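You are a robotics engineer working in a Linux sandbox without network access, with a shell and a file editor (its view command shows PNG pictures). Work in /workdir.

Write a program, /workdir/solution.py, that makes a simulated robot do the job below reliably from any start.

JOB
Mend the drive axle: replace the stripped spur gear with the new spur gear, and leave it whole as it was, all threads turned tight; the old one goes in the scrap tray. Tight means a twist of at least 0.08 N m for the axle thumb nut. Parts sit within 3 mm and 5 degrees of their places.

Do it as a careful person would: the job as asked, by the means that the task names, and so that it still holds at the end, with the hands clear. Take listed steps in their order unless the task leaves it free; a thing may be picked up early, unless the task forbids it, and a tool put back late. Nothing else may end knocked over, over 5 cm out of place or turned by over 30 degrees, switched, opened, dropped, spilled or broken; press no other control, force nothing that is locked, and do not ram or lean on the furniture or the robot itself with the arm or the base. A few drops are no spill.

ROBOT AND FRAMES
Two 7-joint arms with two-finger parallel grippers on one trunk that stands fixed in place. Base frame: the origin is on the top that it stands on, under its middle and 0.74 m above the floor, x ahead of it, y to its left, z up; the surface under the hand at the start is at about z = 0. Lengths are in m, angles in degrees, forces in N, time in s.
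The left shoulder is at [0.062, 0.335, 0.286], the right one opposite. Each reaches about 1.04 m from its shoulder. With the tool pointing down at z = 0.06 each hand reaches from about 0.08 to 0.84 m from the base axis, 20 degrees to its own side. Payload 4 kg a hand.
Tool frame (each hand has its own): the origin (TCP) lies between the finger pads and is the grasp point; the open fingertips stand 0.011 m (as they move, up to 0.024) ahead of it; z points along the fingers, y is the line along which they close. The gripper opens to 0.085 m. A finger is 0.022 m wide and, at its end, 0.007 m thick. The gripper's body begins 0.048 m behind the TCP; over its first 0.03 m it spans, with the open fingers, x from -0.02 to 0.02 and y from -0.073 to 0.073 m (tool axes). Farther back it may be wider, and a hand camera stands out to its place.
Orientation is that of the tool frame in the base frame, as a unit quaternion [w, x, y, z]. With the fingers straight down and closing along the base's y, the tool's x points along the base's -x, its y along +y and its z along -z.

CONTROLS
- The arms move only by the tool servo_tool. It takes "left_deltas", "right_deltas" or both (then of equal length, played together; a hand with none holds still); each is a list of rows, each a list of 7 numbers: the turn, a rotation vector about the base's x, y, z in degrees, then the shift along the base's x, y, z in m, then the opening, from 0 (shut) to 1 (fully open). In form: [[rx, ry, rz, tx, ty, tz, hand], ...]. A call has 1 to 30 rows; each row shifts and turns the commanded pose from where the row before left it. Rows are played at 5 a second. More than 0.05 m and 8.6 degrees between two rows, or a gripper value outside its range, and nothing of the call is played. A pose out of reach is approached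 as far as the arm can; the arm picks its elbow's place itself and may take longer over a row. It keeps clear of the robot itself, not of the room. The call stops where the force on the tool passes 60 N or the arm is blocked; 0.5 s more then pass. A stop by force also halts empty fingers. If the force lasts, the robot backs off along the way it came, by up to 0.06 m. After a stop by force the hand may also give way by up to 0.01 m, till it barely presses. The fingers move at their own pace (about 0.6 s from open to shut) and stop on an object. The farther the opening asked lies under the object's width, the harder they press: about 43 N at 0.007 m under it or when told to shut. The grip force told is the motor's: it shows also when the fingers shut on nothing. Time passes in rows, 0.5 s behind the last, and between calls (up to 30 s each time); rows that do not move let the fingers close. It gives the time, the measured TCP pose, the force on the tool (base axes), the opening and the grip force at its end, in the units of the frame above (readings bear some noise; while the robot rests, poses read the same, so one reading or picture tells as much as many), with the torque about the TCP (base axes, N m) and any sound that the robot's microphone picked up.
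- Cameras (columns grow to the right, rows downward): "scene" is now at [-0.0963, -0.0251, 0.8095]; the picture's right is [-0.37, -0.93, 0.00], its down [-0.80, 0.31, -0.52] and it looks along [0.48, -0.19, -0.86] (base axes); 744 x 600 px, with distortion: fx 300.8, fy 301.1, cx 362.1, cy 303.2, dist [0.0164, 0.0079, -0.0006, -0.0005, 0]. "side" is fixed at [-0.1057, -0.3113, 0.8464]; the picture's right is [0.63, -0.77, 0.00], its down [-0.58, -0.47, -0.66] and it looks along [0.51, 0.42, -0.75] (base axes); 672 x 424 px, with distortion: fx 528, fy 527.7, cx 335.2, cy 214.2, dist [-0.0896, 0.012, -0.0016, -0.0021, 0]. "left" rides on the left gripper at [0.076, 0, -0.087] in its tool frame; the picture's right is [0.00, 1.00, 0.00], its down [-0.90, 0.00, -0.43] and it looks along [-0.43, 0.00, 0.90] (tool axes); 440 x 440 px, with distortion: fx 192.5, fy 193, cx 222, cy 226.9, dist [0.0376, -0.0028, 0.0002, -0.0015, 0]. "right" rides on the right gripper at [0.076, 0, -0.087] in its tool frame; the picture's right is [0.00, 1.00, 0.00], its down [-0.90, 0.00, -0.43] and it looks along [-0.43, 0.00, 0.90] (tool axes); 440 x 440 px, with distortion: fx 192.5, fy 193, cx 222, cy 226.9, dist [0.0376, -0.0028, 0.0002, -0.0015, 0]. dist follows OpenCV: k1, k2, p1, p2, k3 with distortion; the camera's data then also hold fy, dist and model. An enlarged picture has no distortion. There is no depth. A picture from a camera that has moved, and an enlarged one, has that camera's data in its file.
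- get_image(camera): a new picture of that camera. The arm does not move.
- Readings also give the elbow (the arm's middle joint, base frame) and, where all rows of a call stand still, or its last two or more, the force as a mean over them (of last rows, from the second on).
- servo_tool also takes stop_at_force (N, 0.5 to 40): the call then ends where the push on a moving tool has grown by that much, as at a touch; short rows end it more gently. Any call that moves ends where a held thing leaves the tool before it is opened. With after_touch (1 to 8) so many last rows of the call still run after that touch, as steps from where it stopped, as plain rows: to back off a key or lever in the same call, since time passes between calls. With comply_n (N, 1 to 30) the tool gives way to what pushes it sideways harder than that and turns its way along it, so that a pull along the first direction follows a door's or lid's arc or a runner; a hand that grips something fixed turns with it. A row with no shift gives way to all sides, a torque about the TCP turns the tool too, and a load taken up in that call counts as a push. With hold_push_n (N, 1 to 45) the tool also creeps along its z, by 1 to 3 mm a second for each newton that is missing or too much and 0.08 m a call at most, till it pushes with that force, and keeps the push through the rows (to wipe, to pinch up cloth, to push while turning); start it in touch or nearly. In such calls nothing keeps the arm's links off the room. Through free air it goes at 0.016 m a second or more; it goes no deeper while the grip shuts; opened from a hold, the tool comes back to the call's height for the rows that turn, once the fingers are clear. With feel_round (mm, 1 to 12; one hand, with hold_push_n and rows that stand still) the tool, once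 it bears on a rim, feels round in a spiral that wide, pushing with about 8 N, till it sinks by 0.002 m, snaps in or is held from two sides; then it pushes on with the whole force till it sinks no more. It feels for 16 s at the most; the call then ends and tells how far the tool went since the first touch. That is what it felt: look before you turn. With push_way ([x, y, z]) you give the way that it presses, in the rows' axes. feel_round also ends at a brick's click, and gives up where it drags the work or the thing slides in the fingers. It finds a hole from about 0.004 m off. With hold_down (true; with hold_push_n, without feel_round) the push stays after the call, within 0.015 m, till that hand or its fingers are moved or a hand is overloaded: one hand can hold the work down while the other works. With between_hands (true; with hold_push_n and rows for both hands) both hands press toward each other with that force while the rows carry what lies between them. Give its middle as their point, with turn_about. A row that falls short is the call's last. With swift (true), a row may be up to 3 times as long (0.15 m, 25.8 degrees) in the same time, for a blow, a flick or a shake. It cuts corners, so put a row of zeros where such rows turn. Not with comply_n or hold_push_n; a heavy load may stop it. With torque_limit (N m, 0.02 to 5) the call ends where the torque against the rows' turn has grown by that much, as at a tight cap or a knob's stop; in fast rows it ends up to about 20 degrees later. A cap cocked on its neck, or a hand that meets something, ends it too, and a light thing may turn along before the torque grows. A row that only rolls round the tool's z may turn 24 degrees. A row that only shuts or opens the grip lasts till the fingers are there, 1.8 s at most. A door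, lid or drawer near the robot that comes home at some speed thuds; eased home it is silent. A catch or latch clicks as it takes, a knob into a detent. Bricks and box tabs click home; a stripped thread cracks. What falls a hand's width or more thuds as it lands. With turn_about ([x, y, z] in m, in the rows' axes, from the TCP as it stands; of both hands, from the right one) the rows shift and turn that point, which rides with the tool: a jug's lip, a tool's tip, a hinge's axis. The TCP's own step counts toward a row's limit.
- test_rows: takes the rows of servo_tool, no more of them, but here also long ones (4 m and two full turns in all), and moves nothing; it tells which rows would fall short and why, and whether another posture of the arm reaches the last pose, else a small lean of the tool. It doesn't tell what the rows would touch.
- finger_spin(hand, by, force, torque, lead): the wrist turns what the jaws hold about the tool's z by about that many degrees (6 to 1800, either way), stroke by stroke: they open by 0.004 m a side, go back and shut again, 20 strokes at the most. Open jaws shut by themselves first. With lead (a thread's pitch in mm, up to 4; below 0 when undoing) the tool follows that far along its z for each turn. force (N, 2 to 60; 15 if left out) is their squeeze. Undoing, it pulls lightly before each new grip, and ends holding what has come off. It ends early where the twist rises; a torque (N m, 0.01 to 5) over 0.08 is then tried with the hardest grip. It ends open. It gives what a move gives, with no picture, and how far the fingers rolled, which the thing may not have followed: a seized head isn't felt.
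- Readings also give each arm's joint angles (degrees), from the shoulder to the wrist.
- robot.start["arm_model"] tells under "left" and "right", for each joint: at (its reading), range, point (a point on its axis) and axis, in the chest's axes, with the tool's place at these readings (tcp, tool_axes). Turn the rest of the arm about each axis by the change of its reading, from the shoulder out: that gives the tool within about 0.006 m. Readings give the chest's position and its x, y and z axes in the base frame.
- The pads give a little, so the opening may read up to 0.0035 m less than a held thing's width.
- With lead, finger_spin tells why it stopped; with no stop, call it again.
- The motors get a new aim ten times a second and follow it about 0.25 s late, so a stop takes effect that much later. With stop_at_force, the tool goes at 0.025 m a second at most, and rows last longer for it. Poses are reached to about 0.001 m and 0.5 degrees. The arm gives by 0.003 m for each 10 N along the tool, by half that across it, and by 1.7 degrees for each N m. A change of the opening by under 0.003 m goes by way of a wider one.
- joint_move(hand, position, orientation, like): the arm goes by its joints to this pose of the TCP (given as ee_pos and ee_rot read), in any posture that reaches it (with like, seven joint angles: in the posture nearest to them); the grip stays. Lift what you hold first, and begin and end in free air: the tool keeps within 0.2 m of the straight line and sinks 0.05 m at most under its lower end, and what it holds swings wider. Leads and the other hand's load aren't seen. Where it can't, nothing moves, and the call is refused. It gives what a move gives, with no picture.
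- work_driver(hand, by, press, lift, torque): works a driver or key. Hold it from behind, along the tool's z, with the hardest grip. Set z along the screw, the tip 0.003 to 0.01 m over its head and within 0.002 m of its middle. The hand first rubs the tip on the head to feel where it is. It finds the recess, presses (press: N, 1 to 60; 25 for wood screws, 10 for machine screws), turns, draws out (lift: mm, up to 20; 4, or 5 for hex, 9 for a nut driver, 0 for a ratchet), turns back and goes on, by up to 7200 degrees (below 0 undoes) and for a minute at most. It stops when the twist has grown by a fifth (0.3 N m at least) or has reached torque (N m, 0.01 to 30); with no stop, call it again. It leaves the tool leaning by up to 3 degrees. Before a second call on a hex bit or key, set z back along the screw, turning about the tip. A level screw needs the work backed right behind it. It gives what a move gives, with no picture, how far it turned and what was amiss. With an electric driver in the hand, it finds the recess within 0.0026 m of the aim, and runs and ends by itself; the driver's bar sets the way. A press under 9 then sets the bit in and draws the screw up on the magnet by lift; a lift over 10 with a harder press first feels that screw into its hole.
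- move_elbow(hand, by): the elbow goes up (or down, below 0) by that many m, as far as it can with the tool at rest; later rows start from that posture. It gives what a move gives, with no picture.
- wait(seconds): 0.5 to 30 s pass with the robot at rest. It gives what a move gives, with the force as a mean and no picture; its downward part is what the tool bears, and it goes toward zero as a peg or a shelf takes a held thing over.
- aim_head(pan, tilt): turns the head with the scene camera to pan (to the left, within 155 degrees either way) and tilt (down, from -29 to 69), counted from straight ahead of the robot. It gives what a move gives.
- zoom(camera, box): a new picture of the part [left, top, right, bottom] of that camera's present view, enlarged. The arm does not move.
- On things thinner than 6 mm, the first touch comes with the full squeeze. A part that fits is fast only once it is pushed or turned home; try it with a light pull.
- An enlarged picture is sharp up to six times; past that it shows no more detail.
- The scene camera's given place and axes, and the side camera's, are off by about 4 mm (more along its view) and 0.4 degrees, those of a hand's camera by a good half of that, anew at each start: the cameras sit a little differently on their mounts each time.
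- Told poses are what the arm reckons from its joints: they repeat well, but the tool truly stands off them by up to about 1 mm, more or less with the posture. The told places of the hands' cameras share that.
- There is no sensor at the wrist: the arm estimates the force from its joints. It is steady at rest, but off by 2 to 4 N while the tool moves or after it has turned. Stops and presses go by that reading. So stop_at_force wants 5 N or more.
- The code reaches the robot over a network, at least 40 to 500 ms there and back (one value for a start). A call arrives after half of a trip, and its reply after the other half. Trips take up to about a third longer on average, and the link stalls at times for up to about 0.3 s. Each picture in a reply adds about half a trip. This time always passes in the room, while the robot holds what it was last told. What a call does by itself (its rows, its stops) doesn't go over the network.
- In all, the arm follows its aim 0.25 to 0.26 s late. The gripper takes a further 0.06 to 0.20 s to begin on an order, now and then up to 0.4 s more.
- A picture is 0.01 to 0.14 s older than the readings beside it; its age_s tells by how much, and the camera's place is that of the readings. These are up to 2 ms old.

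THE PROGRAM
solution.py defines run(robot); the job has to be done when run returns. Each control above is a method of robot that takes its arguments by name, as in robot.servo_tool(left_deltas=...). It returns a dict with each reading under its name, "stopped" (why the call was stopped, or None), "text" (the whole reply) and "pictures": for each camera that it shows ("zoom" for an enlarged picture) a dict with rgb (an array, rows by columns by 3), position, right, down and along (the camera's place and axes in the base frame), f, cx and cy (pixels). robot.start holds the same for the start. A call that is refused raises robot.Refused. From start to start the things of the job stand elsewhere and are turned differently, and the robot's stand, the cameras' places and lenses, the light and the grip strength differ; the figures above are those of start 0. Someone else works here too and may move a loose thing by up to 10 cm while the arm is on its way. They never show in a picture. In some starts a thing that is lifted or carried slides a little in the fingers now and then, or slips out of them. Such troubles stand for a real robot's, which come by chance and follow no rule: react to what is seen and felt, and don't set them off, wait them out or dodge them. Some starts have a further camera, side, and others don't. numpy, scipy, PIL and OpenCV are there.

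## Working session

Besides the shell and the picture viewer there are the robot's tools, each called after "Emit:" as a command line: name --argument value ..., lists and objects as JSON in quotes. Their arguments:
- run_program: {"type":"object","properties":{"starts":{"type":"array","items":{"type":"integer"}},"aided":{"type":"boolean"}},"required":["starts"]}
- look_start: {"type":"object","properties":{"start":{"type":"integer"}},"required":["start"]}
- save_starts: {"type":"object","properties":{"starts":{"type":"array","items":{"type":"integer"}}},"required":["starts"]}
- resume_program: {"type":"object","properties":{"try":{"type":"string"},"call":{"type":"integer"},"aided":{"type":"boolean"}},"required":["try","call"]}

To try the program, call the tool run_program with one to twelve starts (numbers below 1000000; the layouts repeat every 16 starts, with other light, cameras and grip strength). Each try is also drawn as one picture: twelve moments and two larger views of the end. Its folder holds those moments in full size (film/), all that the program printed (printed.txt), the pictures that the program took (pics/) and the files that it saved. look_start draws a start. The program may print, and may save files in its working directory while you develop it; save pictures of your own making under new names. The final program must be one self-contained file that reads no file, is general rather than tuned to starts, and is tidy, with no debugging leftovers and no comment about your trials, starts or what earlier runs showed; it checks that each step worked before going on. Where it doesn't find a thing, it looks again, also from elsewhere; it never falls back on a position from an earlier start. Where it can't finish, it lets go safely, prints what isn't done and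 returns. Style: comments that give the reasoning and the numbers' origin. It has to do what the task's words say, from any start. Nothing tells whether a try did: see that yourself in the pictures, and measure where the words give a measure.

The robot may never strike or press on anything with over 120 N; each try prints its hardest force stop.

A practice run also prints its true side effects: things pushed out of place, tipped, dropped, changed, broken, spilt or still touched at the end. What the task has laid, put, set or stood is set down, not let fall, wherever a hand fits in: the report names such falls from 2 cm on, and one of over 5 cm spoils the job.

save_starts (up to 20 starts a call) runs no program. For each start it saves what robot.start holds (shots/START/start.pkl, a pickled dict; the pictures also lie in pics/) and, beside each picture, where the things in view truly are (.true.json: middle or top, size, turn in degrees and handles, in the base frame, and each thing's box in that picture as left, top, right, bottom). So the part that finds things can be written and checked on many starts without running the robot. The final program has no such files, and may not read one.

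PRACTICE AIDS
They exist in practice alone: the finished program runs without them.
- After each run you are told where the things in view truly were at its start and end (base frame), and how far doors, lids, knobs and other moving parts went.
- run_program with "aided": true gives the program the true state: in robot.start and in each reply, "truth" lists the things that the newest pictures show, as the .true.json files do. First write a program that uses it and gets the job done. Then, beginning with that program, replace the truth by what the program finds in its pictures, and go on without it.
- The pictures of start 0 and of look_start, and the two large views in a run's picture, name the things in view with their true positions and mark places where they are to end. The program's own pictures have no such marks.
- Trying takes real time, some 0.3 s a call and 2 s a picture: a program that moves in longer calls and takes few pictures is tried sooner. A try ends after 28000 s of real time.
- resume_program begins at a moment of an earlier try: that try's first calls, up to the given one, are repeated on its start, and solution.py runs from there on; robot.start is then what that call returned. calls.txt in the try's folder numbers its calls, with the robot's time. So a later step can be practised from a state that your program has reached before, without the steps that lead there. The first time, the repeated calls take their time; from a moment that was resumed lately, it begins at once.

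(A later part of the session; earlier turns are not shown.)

Emit:
run_program --starts '[2,3,6,11,14,16,17,26,27,29,30,31]' --aided true

```text
start 2: the program ran to its end; ended at 1270 s after 627 calls; force stops 0; side effects: ax worn was dropped, not set down; picture: runs/040_start2/film.png
truly, at the start (base frame, m): new spur gear middle [0.282, -0.051, 0.005], turned -91.0 degrees; foam wheel middle [0.277, -0.12, 0.089], turned -90.0 degrees; thrust cone middle [0.277, -0.12, 0.109], turned -90.0 degrees; axle thumb nut middle [0.277, -0.12, 0.122], turned -90.0 degrees; stripped spur gear middle [0.277, -0.12, 0.055], turned -90.0 degrees; scrap top [0.28, -0.235, 0.004], turned -19.0 degrees; drive axle leaflet middle [0.508, 0.003, 0.133], turned -85.0 degrees; scrap tray middle [0.28, -0.235, 0.013], turned -19.0 degrees
truly, at the end (base frame, m): new spur gear middle [0.277, -0.12, 0.055], turned 136.0 degrees; foam wheel middle [0.277, -0.12, 0.089], turned -30.0 degrees; thrust cone middle [0.277, -0.12, 0.109], turned -95.0 degrees; axle thumb nut middle [0.277, -0.12, 0.122], turned -125.0 degrees; stripped spur gear middle [0.281, -0.234, 0.009], turned 131.0 degrees; scrap top [0.28, -0.235, 0.004], turned -19.0 degrees; scrap tray middle [0.28, -0.235, 0.013], turned -19.0 degrees; drive axle leaflet middle [0.508, 0.003, 0.133], turned -85.0 degrees
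Trying again: the arm did not get there (probe thumb nut).
Trying again: the arm did not get there (probe thrust cone).
Trying again: the arm did not get there (probe stripped gear).
Trying again: the arm did not get there (probe foam wheel).
The axle is mended and the stripped gear lies in the scrap tray.

start 3: the program ran to its end; ended at 1119 s after 609 calls; force stops 0; side effects: none; picture: runs/040_start3/film.png
truly, at the start (base frame, m): new spur gear middle [0.35, -0.268, 0.005], turned 35.0 degrees; foam wheel middle [0.327, -0.07, 0.089], turned -90.0 degrees; thrust cone middle [0.327, -0.07, 0.109], turned -90.0 degrees; axle thumb nut middle [0.327, -0.07, 0.122], turned -90.0 degrees; stripped spur gear middle [0.327, -0.07, 0.055], turned -90.0 degrees; scrap top [0.347, 0.095, 0.004], turned -87.0 degrees; drive axle leaflet middle [0.561, 0.039, 0.133], turned -85.0 degrees; scrap tray middle [0.347, 0.095, 0.013], turned -87.0 degrees; upper wishbone middle [0.33, 0.296, 0.004], turned -94.0 degrees; cross brace middle [0.412, 0.32, 0.004], turned -85.0 degrees
truly, at the end (base frame, m): new spur gear middle [0.327, -0.07, 0.055], turned 44.0 degrees; foam wheel middle [0.326, -0.07, 0.089], turned -90.0 degrees; thrust cone middle [0.327, -0.07, 0.109], turned -77.0 degrees; axle thumb nut middle [0.327, -0.07, 0.122], turned 56.0 degrees; stripped spur gear middle [0.347, 0.096, 0.009], turned -51.0 degrees; scrap top [0.347, 0.095, 0.004], turned -87.0 degrees; scrap tray middle [0.347, 0.095, 0.013], turned -87.0 degrees; upper wishbone middle [0.33, 0.296, 0.004], turned -94.0 degrees; lower wishbone middle [0.243, 0.326, 0.023], turned -87.0 degrees; drive axle leaflet middle [0.561, 0.039, 0.133], turned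 -85.0 degrees; cross brace middle [0.412, 0.32, 0.004], turned -85.0 degrees; right steering block middle [0.328, 0.386, 0.009], turned -95.0 degrees; riser block middle [0.242, 0.41, 0.004], turned -86.0 degrees; kingpin spring middle [0.402, 0.395, 0.006], turned -90.0 degrees; bumper plate middle [0.464, 0.355, 0.004], turned -93.0 degrees; thumb nut middle [0.227, 0.465, 0.006], turned -90.0 degrees
Trying again: the arm did not get there (probe thumb nut).
Trying again: the arm did not get there (probe stripped gear).
Trying again: the arm did not get there (probe new gear).
The axle is mended and the stripped gear lies in the scrap tray.

start 6: the program ran to its end; ended at 1037 s after 534 calls; force stops 0; side effects: none; picture: runs/040_start6/film.png
truly, at the start (base frame, m): new spur gear middle [0.228, -0.254, 0.005], turned 69.0 degrees; foam wheel middle [0.175, 0.005, 0.089], turned -45.0 degrees; thrust cone middle [0.175, 0.005, 0.109], turned -45.0 degrees; axle thumb nut middle [0.175, 0.005, 0.122], turned -45.0 degrees; stripped spur gear middle [0.175, 0.005, 0.055], turned -45.0 degrees; scrap top [0.072, 0.136, 0.004], turned -42.0 degrees; drive axle leaflet middle [0.364, 0.165, 0.133], turned -47.0 degrees; blue pit towel middle [0.585, -0.386, 0.021], its own corners [[0.533, -0.385, 0.001], [0.574, -0.498, 0.002], [0.695, -0.284, 0.001], [0.517, -0.302, 0.001]], 26% lying open; folded club t-shirt middle [0.362, -0.547, 0.031], turned -44.0 degrees; folded club t-shirt middle [0.361, -0.542, 0.01], turned -46.0 degrees
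truly, at the end (base frame, m): new spur gear middle [0.175, 0.005, 0.055], turned 89.0 degrees; foam wheel middle [0.175, 0.004, 0.089], turned -45.0 degrees; thrust cone middle [0.174, 0.005, 0.109], turned -44.0 degrees; axle thumb nut middle [0.175, 0.005, 0.122], turned -162.0 degrees; stripped spur gear middle [0.07, 0.138, 0.009], turned -68.0 degrees; scrap top [0.072, 0.136, 0.004], turned -42.0 degrees; scrap tray middle [0.072, 0.136, 0.013], turned -42.0 degrees; upper wishbone middle [-0.082, 0.266, 0.004], turned -49.0 degrees; lower wishbone middle [-0.164, 0.226, 0.023], turned -42.0 degrees; cross brace middle [-0.041, 0.341, 0.004], turned -40.0 degrees; right steering block middle [-0.147, 0.328, 0.009], turned -50.0 degrees; riser block middle [-0.225, 0.284, 0.004], turned -41.0 degrees; kingpin spring middle [-0.101, 0.387, 0.006], turned -45.0 degrees; bumper plate middle [-0.029, 0.402, 0.004], turned -48.0 degrees; drive axle leaflet middle [0.364, 0.165, 0.133], turned -47.0 degrees; thumb nut middle [-0.274, 0.313, 0.006], turned -45.0 degrees
Trying again: the arm did not get there (probe stripped gear).
The axle is mended and the stripped gear lies in the scrap tray.

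start 11: the program ran to its end; ended at 1166 s after 564 calls; force stops 0; side effects: none; picture: runs/040_start11/film.png
truly, at the start (base frame, m): new spur gear middle [0.216, -0.323, 0.005], turned -113.0 degrees; foam wheel middle [0.277, -0.17, 0.089], turned -90.0 degrees; thrust cone middle [0.277, -0.17, 0.109], turned -90.0 degrees; axle thumb nut middle [0.277, -0.17, 0.122], turned -90.0 degrees; stripped spur gear middle [0.277, -0.17, 0.055], turned -90.0 degrees; scrap top [0.297, -0.005, 0.004], turned -87.0 degrees; drive axle leaflet middle [0.515, -0.221, 0.133], turned -85.0 degrees; scrap tray middle [0.297, -0.005, 0.013], turned -87.0 degrees
truly, at the end (base frame, m): new spur gear middle [0.277, -0.17, 0.055], turned -135.0 degrees; foam wheel middle [0.277, -0.17, 0.089], turned -90.0 degrees; thrust cone middle [0.277, -0.17, 0.109], turned -91.0 degrees; axle thumb nut middle [0.277, -0.17, 0.122], turned -126.0 degrees; stripped spur gear middle [0.296, -0.003, 0.009], turned -79.0 degrees; scrap top [0.297, -0.004, 0.004], turned -87.0 degrees; scrap tray middle [0.297, -0.004, 0.013], turned -87.0 degrees; upper wishbone middle [0.28, 0.196, 0.004], turned -94.0 degrees; lower wishbone middle [0.193, 0.226, 0.023], turned -87.0 degrees; cross brace middle [0.362, 0.22, 0.004], turned -85.0 degrees; right steering block middle [0.278, 0.286, 0.009], turned -95.0 degrees; kingpin spring middle [0.352, 0.295, 0.006], turned -90.0 degrees; bumper plate middle [0.414, 0.255, 0.004], turned -93.0 degrees; riser block middle [0.192, 0.31, 0.004], turned -86.0 degrees; thumb nut middle [0.177, 0.365, 0.006], turned -90.0 degrees; drive axle leaflet middle [0.515, -0.221, 0.133], turned -85.0 degrees
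Trying again: the arm did not get there (probe drive hub).
Trying again: the arm did not get there (stopped in row 6 (left hand): the held thing left the tool; the commanded pose is now the measured one).
The axle is mended and the stripped gear lies in the scrap tray.

start 14: the program ran to its end; ended at 1657 s after 965 calls; force stops 0; side effects: none; picture: runs/040_start14/film.png
truly, at the start (base frame, m): new spur gear middle [0.317, -0.078, 0.005], turned -38.0 degrees; foam wheel middle [0.175, 0.005, 0.089], turned -45.0 degrees; thrust cone middle [0.175, 0.005, 0.109], turned -45.0 degrees; axle thumb nut middle [0.175, 0.005, 0.122], turned -45.0 degrees; stripped spur gear middle [0.175, 0.005, 0.055], turned -45.0 degrees; scrap top [0.124, -0.085, 0.004], turned 37.0 degrees; drive axle leaflet middle [0.34, 0.172, 0.133], turned -44.0 degrees; blue pit towel middle [0.585, -0.386, 0.021], its own corners [[0.533, -0.385, 0.001], [0.574, -0.498, 0.002], [0.695, -0.284, 0.001], [0.517, -0.302, 0.001]], 26% lying open; folded club t-shirt middle [0.362, -0.547, 0.031], turned -44.0 degrees; folded club t-shirt middle [0.361, -0.542, 0.01], turned -46.0 degrees
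truly, at the end (base frame, m): new spur gear middle [0.175, 0.005, 0.055], turned -40.0 degrees; foam wheel middle [0.175, 0.005, 0.089], turned -165.0 degrees; thrust cone middle [0.175, 0.005, 0.109], turned -15.0 degrees; axle thumb nut middle [0.175, 0.005, 0.122], turned -161.0 degrees; stripped spur gear middle [0.125, -0.098, 0.009], turned -51.0 degrees; scrap top [0.125, -0.097, 0.004], turned 40.0 degrees; scrap tray middle [0.125, -0.097, 0.013], turned 40.0 degrees; drive axle leaflet middle [0.34, 0.172, 0.133], turned -44.0 degrees
Trying again: the arm did not get there (probe thrust cone).
Trying again: something is in the fingers' way.
Trying again: something is in the fingers' way.
Trying again: the thrust cone is not to be found within reach.
Trying again: the arm did not get there (probe foam wheel).
Trying again: the arm did not get there (probe new gear).
Trying again: the arm did not get there (stopped in row 7 (left hand): the held thing left the tool; the commanded pose is now the measured one).
Trying again: the arm did not get there (probe thrust cone).
The axle is mended and the stripped gear lies in the scrap tray.

start 16: the program ran to its end; ended at 1468 s after 687 calls; force stops 0; side effects: ax worn was dropped, not set down; picture: runs/040_start16/film.png
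truly, at the start (base frame, m): new spur gear middle [0.26, 0.032, 0.005], turned 86.0 degrees; foam wheel middle [0.377, -0.07, 0.089], turned -90.0 degrees; thrust cone middle [0.377, -0.07, 0.109], turned -90.0 degrees; axle thumb nut middle [0.377, -0.07, 0.122], turned -90.0 degrees; stripped spur gear middle [0.377, -0.07, 0.055], turned -90.0 degrees; scrap top [0.397, 0.095, 0.004], turned -87.0 degrees; scrap tray middle [0.397, 0.095, 0.013], turned -87.0 degrees; drive axle leaflet middle [0.609, -0.025, 0.133], turned -98.0 degrees; upper wishbone middle [0.38, 0.296, 0.004], turned -94.0 degrees; cross brace middle [0.462, 0.32, 0.004], turned -85.0 degrees; bumper plate middle [0.514, 0.355, 0.004], turned -93.0 degrees; lower wishbone middle [0.293, 0.326, 0.023], turned -87.0 degrees; kingpin spring middle [0.452, 0.395, 0.006], turned -90.0 degrees; right steering block middle [0.378, 0.386, 0.009], turned -95.0 degrees
truly, at the end (base frame, m): new spur gear middle [0.377, -0.07, 0.055], turned -90.0 degrees; foam wheel middle [0.377, -0.07, 0.089], turned -150.0 degrees; thrust cone middle [0.377, -0.07, 0.109], turned -20.0 degrees; axle thumb nut middle [0.377, -0.07, 0.122], turned -113.0 degrees; stripped spur gear middle [0.397, 0.096, 0.009], turned -14.0 degrees; scrap top [0.397, 0.095, 0.004], turned -87.0 degrees; scrap tray middle [0.397, 0.095, 0.013], turned -87.0 degrees; upper wishbone middle [0.38, 0.296, 0.004], turned -94.0 degrees; lower wishbone middle [0.293, 0.326, 0.023], turned -87.0 degrees; cross brace middle [0.462, 0.32, 0.004], turned -85.0 degrees; drive axle leaflet middle [0.609, -0.025, 0.133], turned -98.0 degrees; right steering block middle [0.378, 0.386, 0.009], turned -95.0 degrees; riser block middle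 [0.292, 0.41, 0.004], turned -86.0 degrees; kingpin spring middle [0.452, 0.395, 0.006], turned -90.0 degrees; bumper plate middle [0.514, 0.355, 0.004], turned -93.0 degrees; thumb nut middle [0.277, 0.465, 0.006], turned -90.0 degrees
Trying again: the arm did not get there (probe thrust cone).
Trying again: the arm did not get there (probe foam wheel).
Trying again: the arm did not get there (probe stripped gear).
Trying again: the arm did not get there (probe new gear).
The axle is mended and the stripped gear lies in the scrap tray.

start 17: the program ran to its end; ended at 1201 s after 758 calls; force stops 0; side effects: none; picture: runs/040_start17/film.png
truly, at the start (base frame, m): new spur gear middle [0.275, -0.211, 0.005], turned 56.0 degrees; drive hub middle [0.277, -0.07, 0.07], turned -90.0 degrees; foam wheel middle [0.277, -0.07, 0.089], turned -90.0 degrees; thrust cone middle [0.277, -0.07, 0.109], turned -90.0 degrees; axle thumb nut middle [0.277, -0.07, 0.122], turned -90.0 degrees; stripped spur gear middle [0.277, -0.07, 0.055], turned -90.0 degrees; scrap top [0.297, 0.095, 0.004], turned -87.0 degrees; drive axle leaflet middle [0.512, -0.142, 0.133], turned -86.0 degrees; scrap tray middle [0.297, 0.095, 0.013], turned -87.0 degrees
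truly, at the end (base frame, m): new spur gear middle [0.275, -0.211, 0.005], turned 56.0 degrees; drive hub middle [0.193, -0.156, 0.01], turned -104.0 degrees; foam wheel middle [0.181, 0.026, 0.017], turned -97.0 degrees; thrust cone middle [0.163, -0.092, 0.007], turned -105.0 degrees; axle thumb nut middle [0.061, -0.137, 0.006], turned 135.0 degrees; stripped spur gear middle [0.276, -0.068, 0.125], turned -94.0 degrees; scrap top [0.297, 0.095, 0.004], turned -87.0 degrees; scrap tray middle [0.297, 0.095, 0.013], turned -87.0 degrees; drive axle leaflet middle [0.512, -0.142, 0.133], turned -86.0 degrees; upper wishbone middle [0.28, 0.296, 0.004], turned -94.0 degrees; lower wishbone middle [0.193, 0.326, 0.023], turned -87.0 degrees; cross brace middle [0.362, 0.32, 0.004], turned -85.0 degrees
Trying again: the arm did not get there (probe thumb nut).
Trying again: the arm did not get there (probe stripped gear).
Trying again: the stripped gear is not to be found within reach.
Trying again: the stripped gear is not to be found within reach.
Trying again: the stripped gear is not to be found within reach.
Trying again: the stripped gear is not to be found within reach.
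Trying again: the stripped gear is not to be found within reach.
Trying again: the stripped gear is not to be found within reach.
Stopped: the stripped gear is not to be found within reach. Not done: lay the stripped gear in the scrap tray; put on the new gear; put on the drive hub; put on the foam wheel; put on the thrust cone; put on the thumb nut; see that the stripped gear is still in the tray.

start 26: the program ran to its end; ended at 953 s after 512 calls; force stops 0; side effects: none; picture: runs/040_start26/film.png
truly, at the start (base frame, m): new spur gear middle [0.256, -0.064, 0.005], turned -128.0 degrees; foam wheel middle [0.377, -0.07, 0.089], turned -90.0 degrees; thrust cone middle [0.377, -0.07, 0.109], turned -90.0 degrees; axle thumb nut middle [0.377, -0.07, 0.122], turned -90.0 degrees; stripped spur gear middle [0.377, -0.07, 0.055], turned -90.0 degrees; scrap top [0.397, 0.095, 0.004], turned -87.0 degrees; scrap tray middle [0.397, 0.095, 0.013], turned -87.0 degrees; drive axle leaflet middle [0.604, -0.051, 0.133], turned -82.0 degrees; upper wishbone middle [0.38, 0.296, 0.004], turned -94.0 degrees; lower wishbone middle [0.293, 0.326, 0.023], turned -87.0 degrees
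truly, at the end (base frame, m): new spur gear middle [0.256, -0.064, 0.005], turned -128.0 degrees; foam wheel middle [0.378, -0.069, 0.09], turned -90.0 degrees; thrust cone middle [0.352, -0.185, 0.007], turned -98.0 degrees; axle thumb nut middle [0.295, 0.015, 0.006], turned -129.0 degrees; stripped spur gear middle [0.377, -0.07, 0.055], turned -90.0 degrees; scrap top [0.397, 0.095, 0.004], turned -87.0 degrees; scrap tray middle [0.397, 0.095, 0.013], turned -87.0 degrees; drive axle leaflet middle [0.604, -0.051, 0.133], turned -82.0 degrees; upper wishbone middle [0.38, 0.296, 0.004], turned -94.0 degrees; lower wishbone middle [0.293, 0.326, 0.023], turned -87.0 degrees
Trying again: the arm did not get there (probe thumb nut).
Trying again: the arm did not get there (probe foam wheel).
Trying again: the foam wheel is not to be found within reach.
Trying again: the foam wheel is not to be found within reach.
Trying again: the foam wheel is not to be found within reach.
Trying again: the foam wheel is not to be found within reach.
Trying again: the foam wheel is not to be found within reach.
Trying again: the foam wheel is not to be found within reach.
Stopped: the foam wheel is not to be found within reach. Not done: take off the foam wheel; take off the drive hub; lay the stripped gear in the scrap tray; put on the new gear; put on the drive hub; put on the foam wheel; put on the thrust cone; put on the thumb nut; see that the stripped gear is still in the tray.

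start 27: the program ran to its end; ended at 1172 s after 625 calls; force stops 0; side effects: none; picture: runs/040_start27/film.png
truly, at the start (base frame, m): new spur gear middle [0.216, -0.323, 0.005], turned -113.0 degrees; foam wheel middle [0.277, -0.17, 0.089], turned -90.0 degrees; thrust cone middle [0.277, -0.17, 0.109], turned -90.0 degrees; axle thumb nut middle [0.277, -0.17, 0.122], turned -90.0 degrees; stripped spur gear middle [0.277, -0.17, 0.055], turned -90.0 degrees; scrap top [0.297, -0.005, 0.004], turned -87.0 degrees; drive axle leaflet middle [0.515, -0.221, 0.133], turned -85.0 degrees; scrap tray middle [0.297, -0.005, 0.013], turned -87.0 degrees
truly, at the end (base frame, m): new spur gear middle [0.277, -0.17, 0.055], turned -135.0 degrees; foam wheel middle [0.276, -0.17, 0.089], turned -90.0 degrees; thrust cone middle [0.277, -0.17, 0.109], turned -91.0 degrees; axle thumb nut middle [0.277, -0.17, 0.122], turned -146.0 degrees; stripped spur gear middle [0.296, -0.007, 0.009], turned -82.0 degrees; scrap top [0.298, -0.005, 0.004], turned -87.0 degrees; scrap tray middle [0.298, -0.005, 0.013], turned -87.0 degrees; upper wishbone middle [0.28, 0.196, 0.004], turned -94.0 degrees; lower wishbone middle [0.193, 0.226, 0.023], turned -87.0 degrees; cross brace middle [0.362, 0.22, 0.004], turned -85.0 degrees; right steering block middle [0.278, 0.286, 0.009], turned -95.0 degrees; bumper plate middle [0.414, 0.255, 0.004], turned -93.0 degrees; kingpin spring middle [0.352, 0.295, 0.006], turned -90.0 degrees; riser block middle [0.192, 0.31, 0.004], turned -86.0 degrees; thumb nut middle [0.177, 0.365, 0.006], turned -90.0 degrees; drive axle leaflet middle [0.515, -0.221, 0.133], turned -85.0 degrees
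Trying again: the arm did not get there (probe foam wheel).
Trying again: the arm did not get there (probe drive hub).
Trying again: the arm did not get there (probe stripped gear).
Trying again: the arm did not get there (probe foam wheel).
The axle is mended and the stripped gear lies in the scrap tray.

start 29: the program ran to its end; ended at 1112 s after 596 calls; force stops 0; side effects: none; picture: runs/040_start29/film.png
truly, at the start (base frame, m): new spur gear middle [0.25, -0.065, 0.005], turned -175.0 degrees; foam wheel middle [0.377, -0.07, 0.089], turned -90.0 degrees; thrust cone middle [0.377, -0.07, 0.109], turned -90.0 degrees; axle thumb nut middle [0.377, -0.07, 0.122], turned -90.0 degrees; stripped spur gear middle [0.377, -0.07, 0.055], turned -90.0 degrees; scrap top [0.397, 0.095, 0.004], turned -87.0 degrees; scrap tray middle [0.397, 0.095, 0.013], turned -87.0 degrees; drive axle leaflet middle [0.619, -0.162, 0.133], turned -97.0 degrees; upper wishbone middle [0.38, 0.296, 0.004], turned -94.0 degrees; cross brace middle [0.462, 0.32, 0.004], turned -85.0 degrees; bumper plate middle [0.514, 0.355, 0.004], turned -93.0 degrees; lower wishbone middle [0.293, 0.326, 0.023], turned -87.0 degrees; kingpin spring middle [0.452, 0.395, 0.006], turned -90.0 degrees; right steering block middle [0.378, 0.386, 0.009], turned -95.0 degrees; riser block middle [0.292, 0.41, 0.004], turned -86.0 degrees
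truly, at the end (base frame, m): new spur gear middle [0.377, -0.07, 0.055], turned 180.0 degrees; foam wheel middle [0.378, -0.07, 0.089], turned -90.0 degrees; thrust cone middle [0.377, -0.07, 0.109], turned 39.0 degrees; axle thumb nut middle [0.377, -0.07, 0.122], turned 158.0 degrees; stripped spur gear middle [0.395, 0.096, 0.009], turned -73.0 degrees; scrap top [0.397, 0.095, 0.004], turned -87.0 degrees; scrap tray middle [0.397, 0.095, 0.013], turned -87.0 degrees; upper wishbone middle [0.38, 0.296, 0.004], turned -94.0 degrees; lower wishbone middle [0.293, 0.326, 0.023], turned -87.0 degrees; cross brace middle [0.462, 0.32, 0.004], turned -85.0 degrees; right steering block middle [0.378, 0.386, 0.009], turned -95.0 degrees; riser block middle [0.292, 0.41, 0.004], turned -86.0 degrees; kingpin spring middle [0.452, 0.395, 0.006], turned -90.0 degrees; bumper plate middle [0.514, 0.355, 0.004], turned -93.0 degrees; thumb nut middle [0.277, 0.465, 0.006], turned -90.0 degrees
Trying again: the arm did not get there (probe thrust cone).
The axle is mended and the stripped gear lies in the scrap tray.

start 30: the program ran to its end; ended at 1603 s after 679 calls; force stops 0; side effects: ax worn was dropped, not set down; picture: runs/040_start30/film.png
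truly, at the start (base frame, m): new spur gear middle [0.317, -0.078, 0.005], turned -38.0 degrees; foam wheel middle [0.175, 0.005, 0.089], turned -45.0 degrees; thrust cone middle [0.175, 0.005, 0.109], turned -45.0 degrees; axle thumb nut middle [0.175, 0.005, 0.122], turned -45.0 degrees; stripped spur gear middle [0.175, 0.005, 0.055], turned -45.0 degrees; scrap top [0.124, -0.085, 0.004], turned 37.0 degrees; drive axle leaflet middle [0.34, 0.172, 0.133], turned -44.0 degrees; blue pit towel middle [0.585, -0.386, 0.021], its own corners [[0.533, -0.385, 0.001], [0.574, -0.498, 0.002], [0.695, -0.284, 0.001], [0.517, -0.302, 0.001]], 26% lying open
truly, at the end (base frame, m): new spur gear middle [0.175, 0.005, 0.055], turned -45.0 degrees; foam wheel middle [0.175, 0.005, 0.089], turned -45.0 degrees; thrust cone middle [0.175, 0.005, 0.109], turned -29.0 degrees; axle thumb nut middle [0.175, 0.005, 0.122], turned -41.0 degrees; stripped spur gear middle [0.125, -0.084, 0.009], turned -24.0 degrees; scrap top [0.124, -0.085, 0.004], turned 37.0 degrees; scrap tray middle [0.124, -0.085, 0.013], turned 37.0 degrees; drive axle leaflet middle [0.34, 0.172, 0.133], turned -44.0 degrees; upper wishbone middle [-0.082, 0.266, 0.004], turned -49.0 degrees
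Trying again: the arm did not get there (probe thrust cone).
Trying again: the arm did not get there (probe stripped gear).
Trying again: the arm did not get there (probe thumb nut).
The axle is mended and the stripped gear lies in the scrap tray.

start 31: the program ran to its end; ended at 1129 s after 590 calls; force stops 0; side effects: none; picture: runs/040_start31/film.png
truly, at the start (base frame, m): new spur gear middle [0.198, -0.213, 0.005], turned -38.0 degrees; foam wheel middle [0.277, -0.07, 0.089], turned -90.0 degrees; thrust cone middle [0.277, -0.07, 0.109], turned -90.0 degrees; axle thumb nut middle [0.277, -0.07, 0.122], turned -90.0 degrees; stripped spur gear middle [0.277, -0.07, 0.055], turned -90.0 degrees; scrap top [0.297, 0.095, 0.004], turned -87.0 degrees; drive axle leaflet middle [0.491, -0.081, 0.133], turned -88.0 degrees; scrap tray middle [0.297, 0.095, 0.013], turned -87.0 degrees
truly, at the end (base frame, m): new spur gear middle [0.277, -0.07, 0.055], turned -44.0 degrees; foam wheel middle [0.276, -0.071, 0.089], turned 90.0 degrees; thrust cone middle [0.277, -0.07, 0.109], turned -92.0 degrees; axle thumb nut middle [0.277, -0.07, 0.122], turned -135.0 degrees; stripped spur gear middle [0.295, 0.095, 0.009], turned -178.0 degrees; scrap top [0.297, 0.095, 0.004], turned -87.0 degrees; scrap tray middle [0.297, 0.095, 0.013], turned -87.0 degrees; upper wishbone middle [0.28, 0.296, 0.004], turned -94.0 degrees; lower wishbone middle [0.194, 0.326, 0.023], turned -87.0 degrees; cross brace middle [0.362, 0.32, 0.004], turned -85.0 degrees; right steering block middle [0.278, 0.386, 0.009], turned -95.0 degrees; riser block middle [0.192, 0.41, 0.004], turned -86.0 degrees; kingpin spring middle [0.352, 0.395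, 0.006], turned -90.0 degrees; bumper plate middle [0.414, 0.355, 0.004], turned -93.0 degrees; drive axle leaflet middle [0.491, -0.081, 0.133], turned -88.0 degrees
Trying again: the arm did not get there (probe thumb nut).
Trying again: the arm did not get there (probe thrust cone).
Trying again: the arm did not get there (probe foam wheel).
Trying again: the arm did not get there (probe stripped gear).
The axle is mended and the stripped gear lies in the scrap tray.
```

```bash
cd /workdir; cp dev/final_b.py solution.py; python dev/drops.py 040 | cut -c1-190
```

```text
040_start11 OK
   #273+60 drive hub [-51. 63. 179.] -> [' [0.188, -0.061, 0.01] -125.0 0'] sighted 1  
   #435+121 ying again: the arm did not get there (sto -> [' [0.161, -0.148, 0.006] -168.0 0'] sighted 1  
040_start14 OK
   #106+312 thrust cone [ 17. -117. 177.] -> [' [0.192, -0.065, 0.008] 53.0 90'] sighted 6 right ["something is in the fingers' way.", 'the thrust cone is not to be found within reach.']
   #445+45 foam wheel [ 11. -80. 177.] -> [' [0.266, -0.039, 0.017] 149.0 0'] sighted 1  
   #599+8 new gear [ 1. -0. 154.] -> [' [0.175, 0.005, 0.055] -40.0 0'] sighted 0  
   #708+44 ying again: the arm did not get there (sto -> [' [-0.074, -0.098, 0.007] -76.0 0'] sighted 1  
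   #753+91 thrust cone [-138. -55. 178.] -> [' [-0.026, -0.095, 0.007] -67.0 0'] sighted 1  
040_start16 OK
   #103+46 thrust cone [ -21. -116. 178.] -> [' [0.37, -0.118, 0.012] -63.0 0'] sighted 1  
   #174+42 foam wheel [ -31. -129. 178.] -> [' [0.347, -0.217, 0.017] -104.0 0'] sighted 1  
   #272+58 stripped gear [ 14. 163. 178.] -> [' [0.397, 0.089, 0.009] -15.0 0'] sighted 1  
   #354+87 new gear [ 0. -0. 178.] -> [' [0.203, 0.085, 0.005] -104.0 0'] sighted 1  
040_start17 FAIL
   #75+50 thumb nut [-115. -23. 60.] -> [' [0.163, -0.094, 0.006] 134.0 0'] sighted 1  
   #232+526 stripped gear [ 4. -6. 179.] -> [' [0.276, -0.068, 0.125] -94.0 39'] sighted 16 right ['the stripped gear is not to be found within reach.']
040_start2 OK
   #81+12 thumb nut [-116. -21. 24.] -> [' [0.161, -0.139, 0.16] -139.0 0'] sighted 0  
   #110+28 thrust cone [ 0. 0. 163.] -> [' [0.277, -0.12, 0.109] -96.0 0'] sighted 0  
   #223+57 stripped gear [ -1. -42. 178.] -> [' [0.278, -0.222, 0.009] 116.0 0'] sighted 1  
   #407+63 foam wheel [ 23. 163. 178.] -> [' [0.323, 0.139, 0.017] -85.0 0'] sighted 1  
040_start26 FAIL
   #80+46 thumb nut [ -16. -110. 180.] -> [' [0.345, -0.128, 0.007] 130.0 10'] sighted 1  
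   #175+336 foam wheel [ -0. -0. 161.] -> [' [0.378, -0.069, 0.09] -90.0 4'] sighted 7 right ['the foam wheel is not to be found within reach.']
040_start27 OK
   #143+12 foam wheel [-195. 23. 34.] -> [' [0.081, -0.146, 0.16] -67.0 0'] sighted 0  
   #177+51 drive hub [-186. 25. 179.] -> [' [0.083, -0.143, 0.01] -97.0 0'] sighted 1  
   #264+24 stripped gear [ 20. 173. 27.] -> [' [0.297, -0.002, 0.158] -142.0 0'] sighted 0  
   #392+61 foam wheel [ 1. 0. 178.] -> [' [0.219, 0.016, 0.017] -19.0 0'] sighted 1  
040_start29 OK
   #342+142 thrust cone [ -1. 1. 178.] -> [' [0.193, -0.261, 0.007] -37.0 180'] sighted 1  
040_start3 OK
   #78+46 thumb nut [-22. -94. 179.] -> [' [0.308, -0.151, 0.006] 17.0 0'] sighted 1  
   #240+54 stripped gear [ 18. 144. 179.] -> [' [0.359, 0.009, 0.005] -89.0 0'] sighted 1  
   #317+57 new gear [ 7. -57. 179.] -> [' [0.286, -0.216, 0.005] 41.0 0'] sighted 1  
040_start30 OK
   #100+47 thrust cone [ 24. -176. 66.] -> [' [0.25, -0.168, 0.007] -41.0 0'] sighted 1  
   #226+58 stripped gear [-49. -98. 178.] -> [' [0.122, -0.093, 0.009] -55.0 0'] sighted 1  
   #471+200 thumb nut [ 1. 0. 159.] -> [' [0.264, 0.071, 0.006] 101.0 180'] sighted 1  
040_start31 OK
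   #79+12 thumb nut [-115. -21. 24.] -> [' [0.163, -0.092, 0.161] -137.0 0'] sighted 0  
   #107+26 thrust cone [ 0. -0. 158.] -> [' [0.277, -0.07, 0.109] -93.0 0'] sighted 0  
   #161+49 foam wheel [-79. 75. 177.] -> [' [0.08, 0.037, 0.017] -159.0 0'] sighted 1  
   #264+49 stripped gear [ 3. -7. 135.] -> [' [0.277, -0.07, 0.055] -104.0 0'] sighted 0  
040_start6 OK
   #208+54 stripped gear [-98. 126. 178.] -> [' [0.139, 0.089, 0.005] -53.0 0'] sighted 1  
```

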